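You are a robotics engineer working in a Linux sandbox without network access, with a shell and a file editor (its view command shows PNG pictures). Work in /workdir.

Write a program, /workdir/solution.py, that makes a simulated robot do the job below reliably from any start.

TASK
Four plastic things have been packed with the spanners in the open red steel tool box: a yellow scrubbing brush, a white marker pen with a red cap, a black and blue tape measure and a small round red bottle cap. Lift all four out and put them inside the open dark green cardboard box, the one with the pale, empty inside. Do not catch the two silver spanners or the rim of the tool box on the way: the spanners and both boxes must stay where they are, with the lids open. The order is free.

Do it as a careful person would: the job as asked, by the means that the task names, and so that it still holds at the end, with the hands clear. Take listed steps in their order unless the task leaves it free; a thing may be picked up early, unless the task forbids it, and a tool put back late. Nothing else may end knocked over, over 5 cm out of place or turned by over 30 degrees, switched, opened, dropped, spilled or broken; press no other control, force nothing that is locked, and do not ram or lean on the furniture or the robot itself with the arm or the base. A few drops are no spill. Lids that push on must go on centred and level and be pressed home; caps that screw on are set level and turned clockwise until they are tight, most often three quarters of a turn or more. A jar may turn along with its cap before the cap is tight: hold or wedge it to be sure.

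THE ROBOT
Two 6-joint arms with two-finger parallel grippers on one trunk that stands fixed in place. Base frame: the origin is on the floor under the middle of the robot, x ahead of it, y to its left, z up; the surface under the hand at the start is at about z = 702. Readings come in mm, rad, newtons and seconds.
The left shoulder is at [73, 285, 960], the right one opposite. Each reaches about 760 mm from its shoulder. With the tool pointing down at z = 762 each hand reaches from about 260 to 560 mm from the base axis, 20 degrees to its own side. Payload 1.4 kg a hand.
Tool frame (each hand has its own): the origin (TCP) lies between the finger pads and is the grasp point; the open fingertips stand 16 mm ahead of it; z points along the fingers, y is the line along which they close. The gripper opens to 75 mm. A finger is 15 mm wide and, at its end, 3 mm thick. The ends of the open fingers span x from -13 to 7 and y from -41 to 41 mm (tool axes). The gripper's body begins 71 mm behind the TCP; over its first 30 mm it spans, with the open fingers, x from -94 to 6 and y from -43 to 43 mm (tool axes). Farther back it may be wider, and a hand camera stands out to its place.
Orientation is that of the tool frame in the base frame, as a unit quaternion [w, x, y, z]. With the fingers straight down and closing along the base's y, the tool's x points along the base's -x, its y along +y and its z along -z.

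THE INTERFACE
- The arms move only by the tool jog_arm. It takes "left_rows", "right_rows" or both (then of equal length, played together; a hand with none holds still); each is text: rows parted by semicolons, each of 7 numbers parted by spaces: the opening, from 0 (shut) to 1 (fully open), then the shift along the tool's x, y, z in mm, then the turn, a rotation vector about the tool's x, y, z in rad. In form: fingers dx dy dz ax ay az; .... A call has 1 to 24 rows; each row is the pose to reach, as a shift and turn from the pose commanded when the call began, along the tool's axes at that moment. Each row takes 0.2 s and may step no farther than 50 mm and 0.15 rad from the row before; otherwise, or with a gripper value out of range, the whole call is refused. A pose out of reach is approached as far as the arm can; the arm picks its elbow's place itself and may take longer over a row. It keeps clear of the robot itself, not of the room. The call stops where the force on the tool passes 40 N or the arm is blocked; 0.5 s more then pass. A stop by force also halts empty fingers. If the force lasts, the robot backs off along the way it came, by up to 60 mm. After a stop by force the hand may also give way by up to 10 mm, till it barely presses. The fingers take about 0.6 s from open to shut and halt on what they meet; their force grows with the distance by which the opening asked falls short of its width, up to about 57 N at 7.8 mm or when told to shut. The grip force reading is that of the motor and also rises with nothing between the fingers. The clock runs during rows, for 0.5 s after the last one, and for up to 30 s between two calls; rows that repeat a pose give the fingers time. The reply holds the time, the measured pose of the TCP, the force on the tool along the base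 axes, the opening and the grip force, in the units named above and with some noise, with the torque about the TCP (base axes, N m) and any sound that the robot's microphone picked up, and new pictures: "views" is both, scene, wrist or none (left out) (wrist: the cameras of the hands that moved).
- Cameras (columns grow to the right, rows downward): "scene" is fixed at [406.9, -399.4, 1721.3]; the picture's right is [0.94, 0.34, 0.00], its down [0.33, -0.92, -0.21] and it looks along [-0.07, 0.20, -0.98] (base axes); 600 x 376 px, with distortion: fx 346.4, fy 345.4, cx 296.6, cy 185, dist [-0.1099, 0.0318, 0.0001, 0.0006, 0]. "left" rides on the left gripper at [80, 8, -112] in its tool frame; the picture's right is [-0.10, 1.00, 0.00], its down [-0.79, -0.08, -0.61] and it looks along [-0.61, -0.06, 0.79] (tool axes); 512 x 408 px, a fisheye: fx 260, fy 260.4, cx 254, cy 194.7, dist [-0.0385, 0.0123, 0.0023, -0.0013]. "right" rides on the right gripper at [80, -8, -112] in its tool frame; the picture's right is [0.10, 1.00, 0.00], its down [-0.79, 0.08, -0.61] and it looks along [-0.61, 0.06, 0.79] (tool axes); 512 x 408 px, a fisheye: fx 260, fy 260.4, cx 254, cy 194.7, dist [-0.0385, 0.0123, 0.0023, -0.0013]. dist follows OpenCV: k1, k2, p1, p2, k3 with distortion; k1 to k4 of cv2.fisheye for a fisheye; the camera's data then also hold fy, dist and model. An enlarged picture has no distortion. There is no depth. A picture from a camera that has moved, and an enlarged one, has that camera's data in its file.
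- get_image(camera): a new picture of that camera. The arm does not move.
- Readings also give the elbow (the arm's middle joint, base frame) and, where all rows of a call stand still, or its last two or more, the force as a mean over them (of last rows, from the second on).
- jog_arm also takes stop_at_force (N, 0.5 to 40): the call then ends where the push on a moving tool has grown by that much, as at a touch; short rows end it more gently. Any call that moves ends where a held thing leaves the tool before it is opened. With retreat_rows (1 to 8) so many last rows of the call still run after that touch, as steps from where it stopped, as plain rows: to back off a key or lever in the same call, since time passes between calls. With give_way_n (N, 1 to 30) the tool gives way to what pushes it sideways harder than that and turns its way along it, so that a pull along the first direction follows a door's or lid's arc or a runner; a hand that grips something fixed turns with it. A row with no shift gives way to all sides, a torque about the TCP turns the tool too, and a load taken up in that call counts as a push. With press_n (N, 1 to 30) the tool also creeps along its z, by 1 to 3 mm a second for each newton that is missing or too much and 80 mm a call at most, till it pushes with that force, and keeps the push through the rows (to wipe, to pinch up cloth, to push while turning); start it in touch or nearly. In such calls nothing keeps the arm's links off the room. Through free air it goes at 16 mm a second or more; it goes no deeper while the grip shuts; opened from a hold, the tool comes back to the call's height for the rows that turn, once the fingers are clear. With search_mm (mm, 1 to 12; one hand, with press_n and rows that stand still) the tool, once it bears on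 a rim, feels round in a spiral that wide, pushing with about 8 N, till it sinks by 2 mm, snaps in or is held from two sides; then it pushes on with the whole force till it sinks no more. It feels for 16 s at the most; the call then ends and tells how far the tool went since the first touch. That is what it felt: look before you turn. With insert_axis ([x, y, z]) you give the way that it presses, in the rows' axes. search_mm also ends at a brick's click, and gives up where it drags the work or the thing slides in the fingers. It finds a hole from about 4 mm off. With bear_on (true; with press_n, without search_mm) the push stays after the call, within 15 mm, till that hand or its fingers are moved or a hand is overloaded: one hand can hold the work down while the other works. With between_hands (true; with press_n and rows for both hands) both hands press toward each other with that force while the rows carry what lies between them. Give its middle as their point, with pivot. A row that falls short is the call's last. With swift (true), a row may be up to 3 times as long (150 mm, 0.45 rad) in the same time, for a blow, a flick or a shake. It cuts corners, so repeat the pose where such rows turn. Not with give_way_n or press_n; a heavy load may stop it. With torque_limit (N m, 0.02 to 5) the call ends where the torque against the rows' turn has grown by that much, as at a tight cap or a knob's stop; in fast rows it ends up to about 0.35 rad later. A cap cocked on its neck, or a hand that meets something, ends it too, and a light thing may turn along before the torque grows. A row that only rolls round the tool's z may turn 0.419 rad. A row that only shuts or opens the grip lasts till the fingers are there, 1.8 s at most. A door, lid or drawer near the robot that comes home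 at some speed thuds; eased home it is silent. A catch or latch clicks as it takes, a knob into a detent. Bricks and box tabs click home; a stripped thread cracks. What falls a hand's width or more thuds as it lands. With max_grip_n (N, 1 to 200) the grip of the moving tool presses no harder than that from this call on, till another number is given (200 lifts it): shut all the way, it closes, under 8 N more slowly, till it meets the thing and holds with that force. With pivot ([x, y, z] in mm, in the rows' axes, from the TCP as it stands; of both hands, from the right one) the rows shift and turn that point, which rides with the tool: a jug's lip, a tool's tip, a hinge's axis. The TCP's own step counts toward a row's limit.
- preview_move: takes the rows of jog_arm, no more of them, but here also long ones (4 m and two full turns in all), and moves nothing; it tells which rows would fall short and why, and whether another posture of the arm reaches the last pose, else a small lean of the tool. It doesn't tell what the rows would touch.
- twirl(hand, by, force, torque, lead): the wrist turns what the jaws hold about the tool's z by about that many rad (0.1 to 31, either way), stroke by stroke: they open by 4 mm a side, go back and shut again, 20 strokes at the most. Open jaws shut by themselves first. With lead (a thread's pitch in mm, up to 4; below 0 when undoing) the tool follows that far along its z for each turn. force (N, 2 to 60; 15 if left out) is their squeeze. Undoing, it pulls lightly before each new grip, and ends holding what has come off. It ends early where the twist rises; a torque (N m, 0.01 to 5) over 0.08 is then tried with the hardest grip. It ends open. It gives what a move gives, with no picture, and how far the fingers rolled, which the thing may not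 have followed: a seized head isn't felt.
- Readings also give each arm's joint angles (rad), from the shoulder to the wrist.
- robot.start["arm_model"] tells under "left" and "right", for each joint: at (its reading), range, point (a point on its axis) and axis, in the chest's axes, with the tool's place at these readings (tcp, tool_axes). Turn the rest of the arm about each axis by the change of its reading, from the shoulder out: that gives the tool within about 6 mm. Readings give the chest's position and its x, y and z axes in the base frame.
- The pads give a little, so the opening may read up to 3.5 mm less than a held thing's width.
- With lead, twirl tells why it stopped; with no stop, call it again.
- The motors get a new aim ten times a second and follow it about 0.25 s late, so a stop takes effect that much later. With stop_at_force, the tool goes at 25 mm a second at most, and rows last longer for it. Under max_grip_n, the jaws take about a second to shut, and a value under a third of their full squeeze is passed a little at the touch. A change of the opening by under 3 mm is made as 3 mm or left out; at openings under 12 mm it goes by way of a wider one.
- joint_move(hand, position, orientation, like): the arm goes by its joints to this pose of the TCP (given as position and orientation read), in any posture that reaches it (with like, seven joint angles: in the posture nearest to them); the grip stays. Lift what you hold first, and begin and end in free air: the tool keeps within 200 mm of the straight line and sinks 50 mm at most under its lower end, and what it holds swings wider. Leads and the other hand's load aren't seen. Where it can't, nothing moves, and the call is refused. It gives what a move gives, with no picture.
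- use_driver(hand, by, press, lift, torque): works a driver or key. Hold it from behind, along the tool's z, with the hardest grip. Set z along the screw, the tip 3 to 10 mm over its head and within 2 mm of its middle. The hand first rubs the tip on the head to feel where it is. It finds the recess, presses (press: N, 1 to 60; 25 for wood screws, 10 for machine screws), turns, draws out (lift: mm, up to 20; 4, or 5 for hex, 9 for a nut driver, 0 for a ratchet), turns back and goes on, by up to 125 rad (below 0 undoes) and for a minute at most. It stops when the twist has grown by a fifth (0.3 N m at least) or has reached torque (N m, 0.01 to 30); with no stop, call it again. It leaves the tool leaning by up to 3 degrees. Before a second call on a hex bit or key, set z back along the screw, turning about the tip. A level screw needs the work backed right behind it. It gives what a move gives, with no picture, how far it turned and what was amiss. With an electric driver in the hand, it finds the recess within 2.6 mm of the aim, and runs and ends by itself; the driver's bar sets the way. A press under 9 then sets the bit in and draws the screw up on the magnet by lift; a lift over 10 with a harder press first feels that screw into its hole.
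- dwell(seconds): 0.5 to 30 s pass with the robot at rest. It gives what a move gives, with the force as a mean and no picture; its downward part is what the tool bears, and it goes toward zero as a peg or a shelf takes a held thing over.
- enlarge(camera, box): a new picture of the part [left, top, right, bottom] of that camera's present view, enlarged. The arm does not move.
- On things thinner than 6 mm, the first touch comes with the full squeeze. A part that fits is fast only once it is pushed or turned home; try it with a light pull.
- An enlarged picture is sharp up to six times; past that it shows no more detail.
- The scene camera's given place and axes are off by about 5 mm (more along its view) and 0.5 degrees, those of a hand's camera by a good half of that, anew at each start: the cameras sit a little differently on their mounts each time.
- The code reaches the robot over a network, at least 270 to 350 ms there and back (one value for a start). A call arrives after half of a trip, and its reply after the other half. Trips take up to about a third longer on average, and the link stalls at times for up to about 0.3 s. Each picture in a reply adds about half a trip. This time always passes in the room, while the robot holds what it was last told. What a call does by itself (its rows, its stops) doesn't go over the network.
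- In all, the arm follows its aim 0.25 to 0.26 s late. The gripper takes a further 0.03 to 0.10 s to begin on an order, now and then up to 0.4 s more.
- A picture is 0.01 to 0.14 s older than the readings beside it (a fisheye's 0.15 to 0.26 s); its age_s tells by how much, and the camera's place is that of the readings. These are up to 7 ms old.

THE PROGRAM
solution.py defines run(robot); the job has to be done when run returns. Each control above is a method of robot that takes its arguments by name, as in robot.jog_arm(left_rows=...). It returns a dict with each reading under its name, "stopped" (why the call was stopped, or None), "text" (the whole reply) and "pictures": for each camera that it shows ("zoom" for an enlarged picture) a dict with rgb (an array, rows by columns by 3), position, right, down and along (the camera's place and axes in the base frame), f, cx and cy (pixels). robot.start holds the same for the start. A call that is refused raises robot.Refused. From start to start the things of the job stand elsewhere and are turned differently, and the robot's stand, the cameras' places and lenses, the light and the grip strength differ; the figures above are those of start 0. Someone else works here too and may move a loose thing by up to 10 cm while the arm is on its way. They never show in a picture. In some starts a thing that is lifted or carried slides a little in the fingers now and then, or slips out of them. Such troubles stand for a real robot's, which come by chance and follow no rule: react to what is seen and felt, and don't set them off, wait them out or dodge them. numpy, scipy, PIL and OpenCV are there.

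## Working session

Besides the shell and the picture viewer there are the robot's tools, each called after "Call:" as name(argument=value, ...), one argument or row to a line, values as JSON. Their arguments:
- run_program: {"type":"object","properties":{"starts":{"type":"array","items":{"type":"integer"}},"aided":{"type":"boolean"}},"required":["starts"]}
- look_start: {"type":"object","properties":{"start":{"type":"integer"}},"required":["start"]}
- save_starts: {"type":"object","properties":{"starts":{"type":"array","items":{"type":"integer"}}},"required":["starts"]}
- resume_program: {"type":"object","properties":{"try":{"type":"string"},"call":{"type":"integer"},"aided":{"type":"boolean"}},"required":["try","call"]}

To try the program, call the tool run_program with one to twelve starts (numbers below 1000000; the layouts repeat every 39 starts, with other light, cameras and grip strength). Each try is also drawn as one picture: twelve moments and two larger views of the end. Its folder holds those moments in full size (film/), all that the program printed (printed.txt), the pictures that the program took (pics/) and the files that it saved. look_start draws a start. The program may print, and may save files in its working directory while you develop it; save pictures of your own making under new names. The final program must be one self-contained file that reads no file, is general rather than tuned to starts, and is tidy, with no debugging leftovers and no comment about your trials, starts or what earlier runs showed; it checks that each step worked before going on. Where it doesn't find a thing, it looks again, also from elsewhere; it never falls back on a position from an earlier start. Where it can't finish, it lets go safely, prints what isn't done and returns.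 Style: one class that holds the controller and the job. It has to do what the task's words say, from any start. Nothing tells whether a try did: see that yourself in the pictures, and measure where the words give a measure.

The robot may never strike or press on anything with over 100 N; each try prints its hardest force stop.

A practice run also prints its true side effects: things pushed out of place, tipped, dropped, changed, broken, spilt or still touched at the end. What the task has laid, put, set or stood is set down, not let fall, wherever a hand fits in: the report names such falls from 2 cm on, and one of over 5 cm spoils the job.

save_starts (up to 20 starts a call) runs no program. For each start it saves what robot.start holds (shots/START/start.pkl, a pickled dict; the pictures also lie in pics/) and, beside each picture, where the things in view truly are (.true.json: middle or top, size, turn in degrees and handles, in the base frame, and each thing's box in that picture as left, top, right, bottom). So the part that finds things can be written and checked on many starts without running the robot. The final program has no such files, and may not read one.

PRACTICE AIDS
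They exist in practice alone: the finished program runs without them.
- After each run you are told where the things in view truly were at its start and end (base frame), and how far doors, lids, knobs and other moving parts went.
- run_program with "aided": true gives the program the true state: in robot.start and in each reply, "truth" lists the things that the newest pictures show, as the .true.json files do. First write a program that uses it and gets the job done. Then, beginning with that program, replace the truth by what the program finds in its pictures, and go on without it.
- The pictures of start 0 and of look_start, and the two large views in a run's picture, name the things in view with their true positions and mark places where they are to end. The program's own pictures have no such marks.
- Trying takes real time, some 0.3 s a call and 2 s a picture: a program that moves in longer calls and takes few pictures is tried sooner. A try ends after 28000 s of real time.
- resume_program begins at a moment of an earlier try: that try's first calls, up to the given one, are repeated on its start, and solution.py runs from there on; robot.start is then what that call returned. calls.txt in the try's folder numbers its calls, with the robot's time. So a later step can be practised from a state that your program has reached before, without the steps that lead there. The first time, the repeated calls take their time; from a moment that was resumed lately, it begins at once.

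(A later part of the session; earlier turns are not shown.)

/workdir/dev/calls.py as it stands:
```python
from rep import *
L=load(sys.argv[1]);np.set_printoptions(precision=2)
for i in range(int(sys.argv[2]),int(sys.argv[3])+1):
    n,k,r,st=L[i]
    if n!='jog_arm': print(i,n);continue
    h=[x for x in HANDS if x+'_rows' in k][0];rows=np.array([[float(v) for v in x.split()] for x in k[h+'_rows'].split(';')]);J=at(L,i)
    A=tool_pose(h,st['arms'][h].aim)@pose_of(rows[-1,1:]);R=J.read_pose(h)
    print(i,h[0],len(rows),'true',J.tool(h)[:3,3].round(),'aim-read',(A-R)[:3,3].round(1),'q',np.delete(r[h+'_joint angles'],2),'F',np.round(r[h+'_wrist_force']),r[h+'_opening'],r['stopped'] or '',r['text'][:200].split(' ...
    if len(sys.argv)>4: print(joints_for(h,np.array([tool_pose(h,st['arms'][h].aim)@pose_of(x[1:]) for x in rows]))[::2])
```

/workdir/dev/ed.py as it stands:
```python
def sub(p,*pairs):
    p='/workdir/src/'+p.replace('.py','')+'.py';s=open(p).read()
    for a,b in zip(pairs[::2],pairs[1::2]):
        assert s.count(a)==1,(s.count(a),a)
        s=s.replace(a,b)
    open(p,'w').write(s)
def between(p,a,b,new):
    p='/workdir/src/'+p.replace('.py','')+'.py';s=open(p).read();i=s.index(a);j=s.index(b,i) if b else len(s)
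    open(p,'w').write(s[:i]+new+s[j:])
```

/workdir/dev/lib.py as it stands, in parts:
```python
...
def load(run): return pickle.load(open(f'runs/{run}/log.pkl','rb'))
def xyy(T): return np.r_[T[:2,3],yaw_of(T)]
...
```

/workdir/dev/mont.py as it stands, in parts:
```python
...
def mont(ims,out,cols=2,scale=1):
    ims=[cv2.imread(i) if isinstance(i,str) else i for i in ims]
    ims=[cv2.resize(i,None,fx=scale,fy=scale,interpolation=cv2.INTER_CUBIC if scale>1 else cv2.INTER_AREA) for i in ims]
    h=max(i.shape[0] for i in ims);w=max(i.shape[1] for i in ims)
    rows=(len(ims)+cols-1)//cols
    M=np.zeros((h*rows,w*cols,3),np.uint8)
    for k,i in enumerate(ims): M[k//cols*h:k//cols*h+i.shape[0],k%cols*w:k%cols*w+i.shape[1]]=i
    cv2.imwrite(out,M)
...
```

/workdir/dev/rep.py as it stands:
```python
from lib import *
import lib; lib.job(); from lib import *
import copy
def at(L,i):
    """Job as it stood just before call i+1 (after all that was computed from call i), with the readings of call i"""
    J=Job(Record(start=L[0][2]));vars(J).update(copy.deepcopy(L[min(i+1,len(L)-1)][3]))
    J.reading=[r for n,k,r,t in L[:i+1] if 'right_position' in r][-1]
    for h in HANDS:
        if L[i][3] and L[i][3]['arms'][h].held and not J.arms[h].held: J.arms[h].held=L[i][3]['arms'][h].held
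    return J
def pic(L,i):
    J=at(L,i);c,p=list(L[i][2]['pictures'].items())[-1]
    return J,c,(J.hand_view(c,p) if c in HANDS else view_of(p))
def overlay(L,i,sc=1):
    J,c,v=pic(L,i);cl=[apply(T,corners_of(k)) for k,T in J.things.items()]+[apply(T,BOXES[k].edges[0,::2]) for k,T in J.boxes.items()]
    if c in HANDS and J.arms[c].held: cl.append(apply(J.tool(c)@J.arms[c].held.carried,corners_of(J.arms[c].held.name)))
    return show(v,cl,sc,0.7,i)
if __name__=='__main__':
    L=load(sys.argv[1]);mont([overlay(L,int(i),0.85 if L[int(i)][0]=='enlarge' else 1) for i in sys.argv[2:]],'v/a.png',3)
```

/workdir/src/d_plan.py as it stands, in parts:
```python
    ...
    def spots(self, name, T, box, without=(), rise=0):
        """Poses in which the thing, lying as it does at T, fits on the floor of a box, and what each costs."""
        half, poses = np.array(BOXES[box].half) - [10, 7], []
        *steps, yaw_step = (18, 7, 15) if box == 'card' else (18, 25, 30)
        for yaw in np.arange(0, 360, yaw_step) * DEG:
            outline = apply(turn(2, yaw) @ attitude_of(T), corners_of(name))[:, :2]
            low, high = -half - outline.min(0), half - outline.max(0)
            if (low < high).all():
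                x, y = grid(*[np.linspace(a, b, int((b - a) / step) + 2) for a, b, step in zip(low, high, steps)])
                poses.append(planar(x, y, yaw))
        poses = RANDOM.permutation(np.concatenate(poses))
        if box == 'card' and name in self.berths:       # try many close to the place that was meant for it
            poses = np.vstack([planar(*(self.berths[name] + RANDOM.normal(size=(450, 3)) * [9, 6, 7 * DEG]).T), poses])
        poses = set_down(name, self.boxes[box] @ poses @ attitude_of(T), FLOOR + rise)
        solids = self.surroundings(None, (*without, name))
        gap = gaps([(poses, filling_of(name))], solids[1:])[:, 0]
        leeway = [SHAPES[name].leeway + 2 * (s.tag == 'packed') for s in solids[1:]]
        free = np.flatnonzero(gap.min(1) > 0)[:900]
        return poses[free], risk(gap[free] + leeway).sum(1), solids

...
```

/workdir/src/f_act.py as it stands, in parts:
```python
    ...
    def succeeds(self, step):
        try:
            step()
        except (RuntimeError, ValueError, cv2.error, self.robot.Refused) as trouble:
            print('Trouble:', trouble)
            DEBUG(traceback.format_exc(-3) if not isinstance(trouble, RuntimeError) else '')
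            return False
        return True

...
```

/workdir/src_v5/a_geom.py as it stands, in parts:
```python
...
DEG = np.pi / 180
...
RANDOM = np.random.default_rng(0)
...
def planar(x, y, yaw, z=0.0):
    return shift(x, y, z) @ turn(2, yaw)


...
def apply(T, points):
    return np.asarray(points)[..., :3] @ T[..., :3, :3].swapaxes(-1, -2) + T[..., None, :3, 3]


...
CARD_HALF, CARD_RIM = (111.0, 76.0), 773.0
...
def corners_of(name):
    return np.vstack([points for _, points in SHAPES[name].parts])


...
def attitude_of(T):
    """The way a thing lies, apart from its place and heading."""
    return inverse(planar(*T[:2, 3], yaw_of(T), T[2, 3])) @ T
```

```bash
cd /workdir; grep -v -E "recheck|map |box " runs/018_start75/debug.txt | cut -c1-160 | sed -n '14,60p' | grep -v "^ "; ./py dev/calls.py 018_start75 31 75 | cut -c1-125 | head -24; ./py -c "
from rep import *
A=load('018_start75')
mont([overlay(A,i) for i in range(30,len(A)) if A[i][2].get('pictures')][:6],'v/a.png',3)"
```

```text
[11 72s] register 456 [0.6 1.7 0.3]
[14 79s] grip marker pen 15.9 [ 0.1  2.5 -1. ]
[17 89s] straight down True
[19 94s] put marker pen [ 2.1 -3.6  3.4] [-4.8, 6.4, 4.0] 15.9
[26 109s] found marker pen card [ 433.6 -210.4  714.2] 6.48 1.0
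[26 109s] pack [('brus', 15.5), ('tape', 38.6), ('bott', 22.2)] 77.83
[26 109s] pack [('brus', 15.2), ('tape', 33.0), ('bott', 22.1)] 71.07
[26 109s] move tape measure right 19.38 33.01 width 32 to [ 425.5 -250.8  705. ]
[27 109s] fingers [-1.5 -0.1 -1.9] 0.95
[29 143s] register 475 [ 9.8  0.6 -1.7]
[32 162s] register 251 [-0.1  0.1  1.8]
[33 165s] register 304 [0.9 1.1 0.1]
[36 172s] grip tape measure 31.7 [ 0.2 -1.4 -0. ]
[39 183s] straight down True
[40 185s] PRINT Trouble: the right arm is 51 mm off its path
[40 185s] 
[40 185s] landing [-0.  0. 24.] [203.7 156.8 108.9  60.5  11.6]
[41 196s] register 358 [-0.8 -4.5 -4.8]
[42 199s] register 362 [ 0.1 -0.1 -0.2]
[42 199s] straight down True
[44 204s] put tape measure [-0.4 -1.  -0.1] [-0.9, -0.3, 1.6] 31.7
[51 222s] pack [('brus', 15.0), ('tape', 16.6), ('bott', 22.2)] 54.65
[51 222s] pack [('brus', 14.9), ('tape', 17.5), ('bott', 22.4)] 55.98
[51 222s] move tape measure right 7.0 17.55 width 32 to [ 435.2 -248.4  705. ]
[54 265s] register 460 [ 1.4 -1.1  0.3]
[55 269s] register 297 [-2.   1.7 -0.2]
[55 269s] PRINT Trouble: there is no clear path for the right arm
[55 269s] 
[60 280s] pack [('brus', 15.1), ('tape', 17.3), ('bott', 22.1)] 55.41
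[60 280s] pack [('brus', 15.0), ('tape', 15.7), ('bott', 22.1)] 53.53
[60 280s] move tape measure right 7.02 15.7 width 32 to [ 431.7 -257.1  705. ]
[63 322s] register 458 [-0.1 -0.1  0.5]
[64 325s] register 398 [-0.4  0.3 -0.1]
[64 325s] PRINT Trouble: there is no clear path for the right arm
[64 325s] 
[69 337s] pack [('brus', 15.2), ('tape', 16.0), ('bott', 22.5)] 55.06
[69 337s] pack [('brus', 15.0), ('tape', 16.4), ('bott', 22.4)] 54.7
[69 337s] move tape measure right 7.04 16.35 width 32 to [ 452.1 -255.   705. ]
[72 371s] register 464 [ 1.6 -1.6 -0.3]
[73 374s] register 321 [-1.3  1.2  0.2]
[75 379s] grip tape measure 32.0 [ 1.3 -1.3 -0.3]
[75 379s] PRINT put
31 r 16 true [344. 135. 846.] aim-read [-0.3 -0.4 -5.3] q [1.03 0.97 0.91 0.98 1.73 0.37] F [-6. -8. -0.] 55.9  
32 r 16 true [382. 194. 833.] aim-read [-1.4 -1.5 -7.5] q [0.83 1.11 0.85 0.89 1.18 1.87] F [-2. -2.  1.] 55.9  
33 r 5 true [383. 166. 779.] aim-read [-0.5 -3.7 -7.1] q [0.8  1.17 0.94 0.86 1.18 1.92] F [0. 0. 1.] 55.9  
34 r 8 true [385. 151. 757.] aim-read [ 1.2 -1.8 -7.4] q [0.79 1.18 0.99 0.85 1.22 2.  ] F [ 0. -0.  2.] 55.9  
35 r 3 true [387. 150. 756.] aim-read [6.  0.7 2.7] q [0.79 1.18 1.   0.85 1.23 2.  ] F [-5. -4.  1.] 56.1  
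36 r 1 true [390. 150. 756.] aim-read [3.1 0.2 2.4] q [0.78 1.17 1.   0.83 1.23 2.  ] F [6. 5. 0.] 31.7  
37 r 14 true [454.  64. 975.] aim-read [ 0.2  5.9 21.3] q [0.63 0.65 1.07 0.92 1.41 1.15] F [-1. -1. -3.] 31.7  
38 r 13 true [ 422. -233.  856.] aim-read [-3.1 -4.2  0.4] q [0.18 0.74 1.35 1.23 1.63 0.21] F [-1.  1. -0.] 31.7  
39 r 7 true [ 418. -254.  825.] aim-read [ -5.   -1.6 -17.9] q [0.12 0.86 1.32 1.24 1.57 0.08] F [-3.  1.  5.] 31.7  
40 r 6 true [ 419. -252.  821.] aim-read [ -8.5   1.6 -51.9] q [0.12 0.93 1.23 1.31 1.55 0.05] F [ 3. -0. 20.] 31.7  
41 r 22 true [392. 168. 828.] aim-read [3.  7.2 9.7] q [0.82 1.02 1.01 0.83 1.32 1.81] F [-2. -2. -1.] 31.7  
42 r 6 true [375. 169. 783.] aim-read [2.6 5.1 8.9] q [0.82 1.11 1.03 0.8  1.22 1.92] F [-3. -3. -2.] 31.7  
43 r 7 true [384. 150. 769.] aim-read [2.5 2.2 5.6] q [0.79 1.12 1.05 0.82 1.22 2.  ] F [ 1.  1. -2.] 31.7  
44 r 5 true [383. 148. 756.] aim-read [ 2.   3.5 -0.2] q [0.79 1.14 1.07 0.8  1.23 2.  ] F [-1. -0.  2.] 31.7  
45 r 3 true [383. 148. 756.] aim-read [-0.4  0.2 -0.2] q [0.79 1.14 1.06 0.81 1.23 2.  ] F [ 3.  1. -1.] 31.7  
46 r 1 true [382. 149. 756.] aim-read [ 0.9 -0.8 -0.1] q [0.79 1.14 1.06 0.81 1.23 2.  ] F [0. 0. 0.] 43.7  
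47 r 21 true [ 553.  -60. 1005.] aim-read [-2.7 -2.7  4.4] q [0.29 0.61 1.1  0.87 1.28 1.34] F [8. 3. 2.] 43.7  
48 r 20 true [ 136. -496. 1068.] aim-read [-1.6  0.9  2.1] q [-1.26 -0.38  1.78  1.34  1.52 -0.02] F [ 1. -0.  1.] 43.7  
49 get_image
50 enlarge
51 enlarge
52 r 1 true [ 135. -496. 1068.] aim-read [-1.1  0.1  2.4] q [-1.27 -0.38  1.78  1.34  1.52 -0.02] F [ 1. -1.  2.] 55.9  
53 r 16 true [ 549. -156. 1008.] aim-read [ 1.2  2.  -0.2] q [0.19 0.41 1.35 0.78 1.5  1.16] F [-3. -1. -0.] 55.9  
54 r 15 true [384. 185. 829.] aim-read [ -7.7  -1.5 -12.4] q [0.91 1.02 0.96 0.84 1.51 1.81] F [ 0. -1.  2.] 55.9  
```

View /workdir/v/a.png

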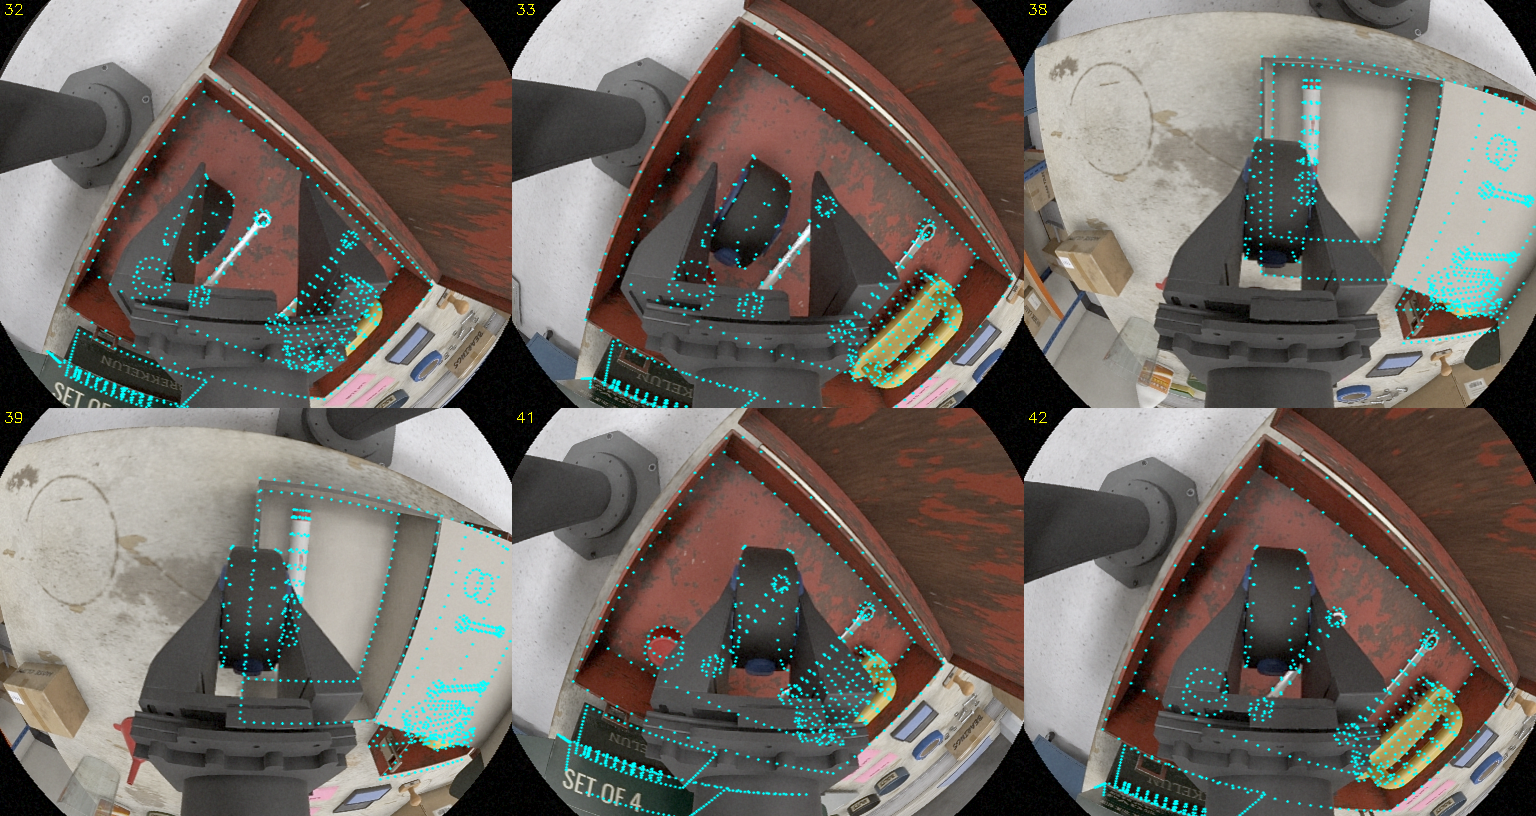

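```bash
cd /workdir && cat > /tmp/e4.py <<'E'
from ed import *
sub('d_plan','''            poses = np.vstack([planar(*(self.berths[name] + RANDOM.normal(size=(450, 3)) * [9, 6, 7 * DEG]).T), poses])
''','''            close = planar(*(self.berths[name] + RANDOM.normal(size=(450, 3)) * [9, 6, 7 * DEG]).T)
            outlines = apply(close @ attitude_of(T), corners_of(name))[..., :2]
            poses = np.vstack([close[(np.abs(outlines) < CARD_HALF).all((1, 2))], poses])
''')
sub('f_act',"except (RuntimeError, ValueError, cv2.error, self.robot.Refused) as trouble:","except Exception as trouble:")
E
./py /tmp/e4.py; grep -E "^\[(5[3-5]|6[34]|7[23]) " runs/018_start75/debug.txt | cut -c1-120; ./py -c "
from rep import *
L=load('018_start75')
for i in (51,54,55,63,64,72,73): print(i,xyy(L[i+1][3]['things']['tape measure'])*[1,1,1/DEG], L[i+1][3]['arms']['right'].error[:6]/DEG)
"; grep -v -E "recheck|map |box |pack|regis" runs/018_start2046/debug.txt | cut -c1-130 | sed -n '14,60p'; ./py dev/odd.py 018
```

```text
[54 265s] register 460 [ 1.4 -1.1  0.3]
[55 269s] register 297 [-2.   1.7 -0.2]
[55 269s] recheck tape measure 0.94 0.77 0.9 [-1.9 -4.7]
[55 269s] PRINT Trouble: there is no clear path for the right arm
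[55 269s] 
[63 322s] register 458 [-0.1 -0.1  0.5]
[63 322s] recheck tape measure 0.48 0.51 0.66 [ 5.6 -4.6]
[64 325s] register 398 [-0.4  0.3 -0.1]
[64 325s] recheck tape measure 0.93 0.74 0.88 [-5.2 -0.1]
[64 325s] PRINT Trouble: there is no clear path for the right arm
[64 325s] 
[72 371s] register 464 [ 1.6 -1.6 -0.3]
[73 374s] register 321 [-1.3  1.2  0.2]
[73 374s] recheck tape measure 0.93 0.78 0.88 [-1.7 -4.5]
51 [390.6 140.7 -66.8] [ 0.5  0.3 -0.1  0.   1.4 -1.9]
54 [390.6 140.7 -66.8] [ 0.4  0.3 -0.1  0.1  1.5 -1.9]
55 [388.7 136.1 -90.1] [ 0.3  0.4 -0.3  0.2  1.3 -2.1]
63 [396.1 136.3 -69.2] [ 0.3  0.4 -0.5  0.3  1.3 -2.3]
64 [391.  136.1 -84.1] [ 0.3  0.4 -0.5  0.3  1.2 -2.1]
72 [391.1 140.6 -67.2] [ 0.1  0.4 -0.6  0.5  1.3 -2.2]
73 [391.1 140.6 -67.2] [ 0.1  0.4 -0.7  0.5  1.2 -2.4]
[28 154s] move tape measure right 13.6 18.3 width 68 to [ 348.6 -282.5  705. ]
[35 219s] grip tape measure 71.3 [ 0.  -0.7 -0.1]
[38 230s] straight down True
[40 235s] put tape measure [ 4.4 -1.1  5.8] [-4.6, 0.0, 9.9] 70.4
[47 247s] drag bottle cap left 5.11 7.59 [15.6 88.6] [44.1 11. ]
[61 321s] found bottle cap steel [407.4  10.1 716. ] 11.04 1.0
[61 321s] move bottle cap right 5.06 14.53 width 40 to [ 437.9 -261.2  716. ]
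[68 362s] grip bottle cap 21.2 [ 1.1  0.1 -0.4]
[71 376s] PRINT Trouble: the right hand did not get hold of the bottle cap
[71 376s] 
[74 376s] found bottle cap steel [410.5   0.4 716. ] 11.55 1.0
[74 376s] move bottle cap right 7.87 17.45 width 40 to [ 437.4 -262.   716. ]
[80 416s] grip bottle cap 21.2 [-1.2  0.4 -1.7]
[83 430s] PRINT Trouble: the right hand did not get hold of the bottle cap
[83 430s] 
[91 455s] found bottle cap steel [415.   -6.7 725. ] -161.22 0.0
[91 455s] drag bottle cap left 4.44 4.85 [-11.3  64. ] [28.9 14.5]
[103 494s] found bottle cap steel [409.5  21.8 716. ] -12.22 1.0
[103 494s] move brush right 5.88 57.37 width 26 to [ 348.4 -193.5  705. ]
[110 544s] grip brush 25.8 [-0.7 -2.2  3.5]
[111 550s] load [-2.3 -1.1 -1.5  0.7  0.1] 0.96
[111 550s] landing [ 0.  -1.1 -1.2] [16.8 17.5 18.4 19.4 20.7]
[112 553s] load [-0.8 -1.6  0.9  0.8 -0.3] 0.95
[112 553s] landing [-0.5  1.1 -0.4] [16.9 16.7 16.6 16.5 16.3]
[112 553s] straight down True
[114 557s] put brush [ 0.4 -0.1  1.3] [-1.9, -1.8, 4.2] 25.8
[120 567s] found bottle cap steel [410.1  20.8 716. ] 37.04 1.0
[120 567s] move bottle cap right 14.77 46.16 width 40 to [ 437.8 -254.3  716. ]
[126 607s] grip bottle cap 4.6 [-0.5 -0.5 -0.9]
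[129 620s] PRINT Trouble: the right hand did not get hold of the bottle cap
[129 620s] 
[136 645s] found bottle cap steel [405.8   0.8 716. ] -8.39 1.0
[136 645s] drag bottle cap right 2.79 41.91 [-32.5  56.3] [28.8  7.3]
[149 713s] found bottle cap steel [369.   46.9 716. ] 17.62 1.0
[149 713s] move bottle cap right 9.89 43.44 width 40 to [ 437.5 -254.3  716. ]
[157 756s] grip bottle cap 40.5 [-0.6  0.2  0.5]
[160 768s] straight down True
[162 773s] put bottle cap [ 0.8 -0.4  0.3] [-2.7, -0.1, 5.2] 39.8
[169 786s] found bottle cap card [ 432.4 -255.5  716. ] 13.34 1.0
[169 786s] PRINT All four things are in the green box.
[169 786s] end real 1675 cpu 457
1 5:MmarkR4/11 13:!right  row 5 (right hand): the held thing left the tool; the 17:MmarkR4/9 20:!brush is not where it was 24:MmarkR3/10 41:MtapeR1/4 57:MbottR3/10 74:MbrusR4/11 real 1241 cpu 278
111 clash 9:MmarkL5/13 11:!brush is not where it was 16:MmarkL5/14 clash 35:DtapeL1/10 clash 46:DtapeL2/9 57:MtapeR12/23 79:DbottL3/8 91:MbottR9/23 109:MbrusL7/26 real 1454 cpu 300
2044 clash 8:DmarkL3/17 26:MmarkL13/25 38:put marker [ 5 -8 10] 46:MtapeR14/17 64:DbottL4/8 78:MbottR4/17 94:MbrusR10/51 real 1307 cpu 247
2046 8:MmarkR10/13 28:MtapeR14/18 47:DbottL5/8 61:MbottR5/15 71:!right hand did not get hold of the bottle cap 74:MbottR8/17 83:!right hand did not get hold of the bottle cap 91:DbottL4/5 clash 103:MbrusR6/57 120:MbottR15/46 129:!right hand did not get hold of the bottle cap 136:DbottR3/42 149:MbottR10/43 real 1675 cpu 457
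2061 clash 8:MmarkL5/12 19:put marker [ 3 -6  6] clash 26:DtapeL1/9 37:MtapeR15/20 58:DbottL3/10 71:MbottR6/20 89:MbrusL9/31 101:put brush [ 4 -1 11] real 1248 cpu 214
37 5:MmarkR5/7 24:MtapeR1/10 40:MbottR11/18 50:put bottle [0 0 7] 56:MbrusR4/17 real 1005 cpu 186
41 5:MmarkR7/13 23:MtapeR2/5 40:MbottR6/17 57:MbrusR3/10 real 978 cpu 162
50 5:MmarkR7/9 24:MtapeR1/7 39:MbottR5/13 56:MbrusR12/20 63:!right  row 6 (right hand): the held thing left the tool; the 68:MbrusR9/17 72:!brush is not where it was 77:MbrusR15/25 real 1149 cpu 205
64 5:MmarkR15/22 15:!right hand did not get hold of the marker pen 18:DmarkL4/11 33:MmarkR10/17 51:MtapeR5/8 67:MbottR7/13 85:MbrusL7/13 103:MbrusR2/12 real 1290 cpu 248
75 clash 5:MmarkL6/14 26:MtapeR19/33 40:!right arm is 51 mm off its path 51:MtapeR7/18 55:!Trouble: there is no clear path for the right arm 60:MtapeR7/16 64:!Trouble: there is no clear path for the right arm 69:MtapeR7/16 75:!put 
 path, room = self.approach(hand, path, self.place_of(thing), look) 
 ~~~~~~~~~~~~~^^^^^^^^^^^^^^^^^^^^^^^^^^^^^^^^^^^^^^^^ 
 File "solution.py", line 948, in approach 
 stop = next((i for i in range(stop, 5 * located, -3) if self.has_sight(hand, path[i], place)), None) 
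 File "solution.py", line 948, in <genexpr> 
 stop = next((i for i in range(stop, 5 * located, -3) if self.has_sight(hand, path[i], place)), None) 
 ~~~~~~~~~~~~~~^^^^^^^^^^^^^^^^^^^^^^ 
 File "solution.py", line 1409, in has_sight 
 chart, tool = self.charts[place], tool_pose(hand, q) 
 ~~~~~~~~~~~^^^^^^^ 
KeyError: 'bench' real 1070 cpu 193
```

```bash
cd /workdir; wc -l src/*.py
```

```text
   390 src/a_geom.py
   405 src/b_see.py
   168 src/c_ctrl.py
   431 src/d_plan.py
   308 src/e_look.py
   215 src/f_act.py
  1917 total
```

```bash
cd /workdir; cat src/f_act.py
```

```text
    # ------------------------------------------------------------------------------------- taking and putting

    def holds(self, hand):
        held = self.arms[hand].held
        return held is not None and 0.55 * held.hold.width < self.opening(hand) < held.hold.width + 7

    def reach_for(self, name, hand, tool, path):
        """Bring the hand to the tool pose, which is meant for the thing where it is believed to be now."""
        planned = self.things[name]

        def look(picture):
            self.watch_things(hand, picture, name)
            change = self.things[name] @ inverse(planned)
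            if name in ROUND and planned[2, 2] > 0.9:
                change = shift(*(self.things[name] - planned)[:3, 3])
            q = joints_for(hand, change @ tool)
            if self.room_now(hand, name)(q).min() < 2:
                raise RuntimeError(f'there is no room at the {name}')
            return q

        path, room = self.approach(hand, path, self.place_of(planned), look, name)
        self.follow(hand, path, room, speed=12)
        self.settle(hand, path[-1], 2.2)
        miss = (inverse(tool_pose(hand, path[-1])) @ self.tool(hand))[:3, 3]
        if np.linalg.norm(miss) > 9:
            raise RuntimeError(f'the {hand} hand does not get to the {name}')
        return miss

    def take(self, grasp, path):
        hand, name = grasp.hand, grasp.name
        miss = self.reach_for(name, hand, grasp.tool, path)
        self.set_grip(hand, 0, max_grip_n=SHAPES[name].force)
        grasp.origin, grasp.carried = self.things.pop(name), shift(-miss[0], 0, -miss[2]) @ grasp.carried
        self.arms[hand].held = grasp
        DEBUG('grip', name, self.opening(hand), miss)
        if not self.holds(hand):
            self.let_go(hand, grasp.origin)
            del self.things[name]
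            raise RuntimeError(f'the {hand} hand did not get hold of the {name}')

    def check_hold(self, hand):
        if not self.holds(hand):
            raise RuntimeError(f'the {self.arms[hand].held.name} has slipped out of the hand')

    def landing(self, grasp, thing, q):
        """Joint angles near q that bring the load to the pose thing, as upright as there is room for."""
        hand, name, shares = grasp.hand, grasp.name, np.linspace(0, 1, 5)
        tilt = twist_of(inverse(thing) @ tool_pose(hand, q) @ grasp.carried) * [0, 0, 0, 1, 1, 1]
        poses = set_down(name, thing @ np.array([pose_of(tilt * share) for share in shares]), level_of(name, thing))
        choice = joints_for(hand, poses @ inverse(grasp.carried))
        cost = risk(self.room_with(grasp)(choice)).sum(1) + risk(100 * self.slack(hand, choice), 12)
        DEBUG('landing', tilt[3:] / DEG, cost)
        return choice[np.argmin(cost + (shares * np.linalg.norm(tilt) / (5 * DEG)) ** 2)]

    def over(self, grasp, q):
        """Joint angles straight above these, to lower the load from; the same ones if there is no room above."""
        above, room = joints_for(grasp.hand, shift(z=SLIDE + 5) @ tool_pose(grasp.hand, q)), self.room_with(grasp)
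        return above if room(above).min() > min(room(q).min() - 2, 8) and self.slack(grasp.hand, above) > 0.04 else q

    def put(self, hand, thing, path, q):
        """Carry what the hand holds along the path, and lower it till it stands at the pose thing, with joints q."""
        held = self.arms[hand].held

        def look(picture):
            nonlocal q
            self.check_hold(hand)
            if held.name == 'brush':        # its round handle lets it swing
                self.watch_load(hand, picture)
                q = self.landing(held, thing, q)
            return self.over(held, q)

        path, room = self.approach(hand, path, self.place_of(thing), look)
        DEBUG('straight down', (tool_pose(hand, path[-1]) - tool_pose(hand, q))[2, 3] > 5)
        path, goal = resample([*path, q], 2), tool_pose(hand, q)
        above = max((tool_pose(hand, path)[:, 2, 3] > goal[2, 3] + SLIDE + 3).sum(), 2)
        self.follow(hand, path[:above], room, speed=12)
        self.settle(hand, path[above - 1], 3.5)
        self.check_hold(hand)
        self.follow(hand, [*path[above - 1:], joints_for(hand, shift(z=-4) @ goal)], speed=7)
        DEBUG('put', held.name, (self.tool(hand) - goal)[:3, 3], self.reading[hand + '_wrist_force'], self.opening(hand))
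        self.relieve(hand)
        self.check_hold(hand)
        self.let_go(hand, shift(*(self.tool(hand) - goal)[:2, 3]) @ thing)

    def let_go(self, hand, thing):
        """Open the fingers, with the thing at that pose, and take the hand away."""
        arm = self.arms[hand]
        held, arm.held = arm.held, None
        self.things[held.name] = thing
        self.set_grip(hand, max(held.hold.width, self.opening(hand)) + 12)
        self.park(hand, 'packed' if self.place_of(thing) == 'card' else held.name)

    def move(self, options, later=()):
        """Take a thing and set it down elsewhere. Both paths are planned first, so as not to linger with it."""
        for _ in range(4):
            way = self.leave_room(options, later)[0] if later else options[0]
            grasp, hand = way.grasp, way.grasp.hand
            DEBUG('move', grasp.name, hand, grasp.cost, way.cost, 'width', grasp.hold.width, 'to', way.thing[:3, 3])
            self.make_ready(hand, grasp.opening)
            path = self.route(hand, self.joints(hand), grasp.q, self.room_now(hand, grasp.name))
            carry = self.route(hand, grasp.q, self.over(grasp, way.q), self.room_with(grasp), loaded=True)
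            if path is not None and carry is not None:
                self.take(grasp, path)
                fade = np.clip(1 - np.arange(len(carry)) / 8, 0, 1)[:, None]
                return self.put(hand, way.thing, carry + fade * (self.joints(hand) - carry[0]), way.q)
            options = [other for other in options if other.grasp is not grasp] or options[1:] or options
        raise RuntimeError(f'there is no clear path for the {grasp.name}')

    def drag(self, way):
        """Press the shut fingertips on the thing's top and slide it to where it is easier to take."""
        hand, name, before = way.hand, way.name, self.things[way.name]
        DEBUG('drag', name, hand, way.cost, way.after, (way.thing - before)[:2, 3], np.arccos(-way.tools[[0, -1], 2, 2]) / DEG)
        self.make_ready(hand, 0)
        above = shift(z=HOVER) @ way.tools
        self.reach_for(name, hand, above[0], self.path_to(hand, joints_for(hand, above[0]), self.room_now(hand, name)))
        offset = shift(*np.outer((self.things[name] - before)[:3, 3], np.linspace(1, 0, len(above))))
        stroke = joints_for(hand, offset @ shift(z=-PRESS - 3 * min(self.shifts[name] - 1, 3)) @ way.tools)
        for path in ([self.joints(hand), stroke[0]], stroke, [stroke[-1], joints_for(hand, shift(z=HOVER) @ above[-1])]):
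            self.follow(hand, path, speed=6)
        self.things[name] = way.thing
        self.park(hand, name)
        del self.things[name]       # the next survey finds where it has really got to

    def make_ready(self, hand, opening):
        self.get_bearings(hand)
        self.park(other_than(hand))
        self.set_grip(hand, opening, max_grip_n=200 if opening else 10)

    def free_hands(self):
        """After a mishap: set down again, where it was taken, what a hand still holds."""
        for hand, arm in self.arms.items():
            if self.holds(hand):
                goal = self.landing(arm.held, arm.held.origin, arm.held.q)
                path = self.path_to(hand, self.over(arm.held, goal), self.room_now(hand), loaded=True)
                self.put(hand, arm.held.origin, path, goal)
            arm.held = None

    # ----------------------------------------------------------------------------------------------- the job

    def left_over(self):
        return [name for name in TO_MOVE if name not in self.things or self.place_of(self.things[name]) != 'card']

    def work_on(self, name, later):
        """One step toward getting this thing into the green box; False if there is none."""
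        packed = [other for other in TO_MOVE if other not in self.left_over()]
        options, patient, first = self.options(name, 'card'), self.shifts[name] < 3, None
        if options and later:       # a rough plan for all, to be refined below
            self.leave_room(options, later)
            options = self.options(name, 'card')
        if not options or patient and options[0].grasp.cost > AWKWARD:
            first = self.best_shift(name, options[0].cost + 4 if options else CLASH)
        if not first and not options:
            first = patient and self.best_repacking(name, packed)
            for rise in (8, 19, 26, 33):    # with no floor left, it goes on top of a low thing
                options = options or self.options(name, 'card', rise=rise)
            first = first or not options and self.best_shift(name, CLASH, packed)
        if first:
            self.shifts[name] += 1
            self.drag(first) if hasattr(first, 'tools') else self.move([first])
        elif options:
            self.move(options, later)
        return bool(first or options)

    def advance(self):
        """Work on the first thing that allows it; one that has given trouble goes to the back."""
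        todo = sorted(self.left_over(), key=lambda name: self.tries[name] // 4)
        for name in todo:
            self.tries[name] += 1
            if name in self.things and self.work_on(name, [other for other in todo if other != name]):
                return
        for name in todo:       # nothing could be done, so the next survey looks for them afresh
            self.things.pop(name, None)

    def take_stock(self):
        self.free_hands()
        self.survey()

    def succeeds(self, step):
        try:
            step()
        except Exception as trouble:
            print('Trouble:', trouble)
            DEBUG(traceback.format_exc(-3) if not isinstance(trouble, RuntimeError) else '')
            return False
        return True

    def run(self):
        self.succeeds(self.set_out)
        mishaps = 0
        while mishaps < 4:
            mishaps = 0 if self.succeeds(self.take_stock) else mishaps + 1
            if not mishaps:
                if all(self.tries[name] >= 12 for name in self.left_over()):
                    break
                self.succeeds(self.advance)
        for hand in HANDS:
            self.succeeds(lambda: self.withdraw(hand))
        left = self.left_over()
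        print('Not in the green box: ' + ', '.join(left) if left else 'All four things are in the green box.')

    def withdraw(self, hand):
        """Lower what the hand may still hold as far as there is room, let go of it, and park."""
        held = self.arms[hand].held
        if self.holds(hand):
            path = joints_for(hand, shift(z=-np.arange(0.0, 400, 2)) @ self.tool(hand))
            gap = self.room_now(hand)(path).min(1)
            free = np.cumprod((gap > min(gap[0] - 1, 6)) & (self.slack(hand, path) > 0)).sum()
            self.follow(hand, path[:max(free, 2)], speed=10)
            self.let_go(hand, self.tool(hand) @ held.carried)
        self.park(hand)


def run(robot):
    Job(robot).run()
```

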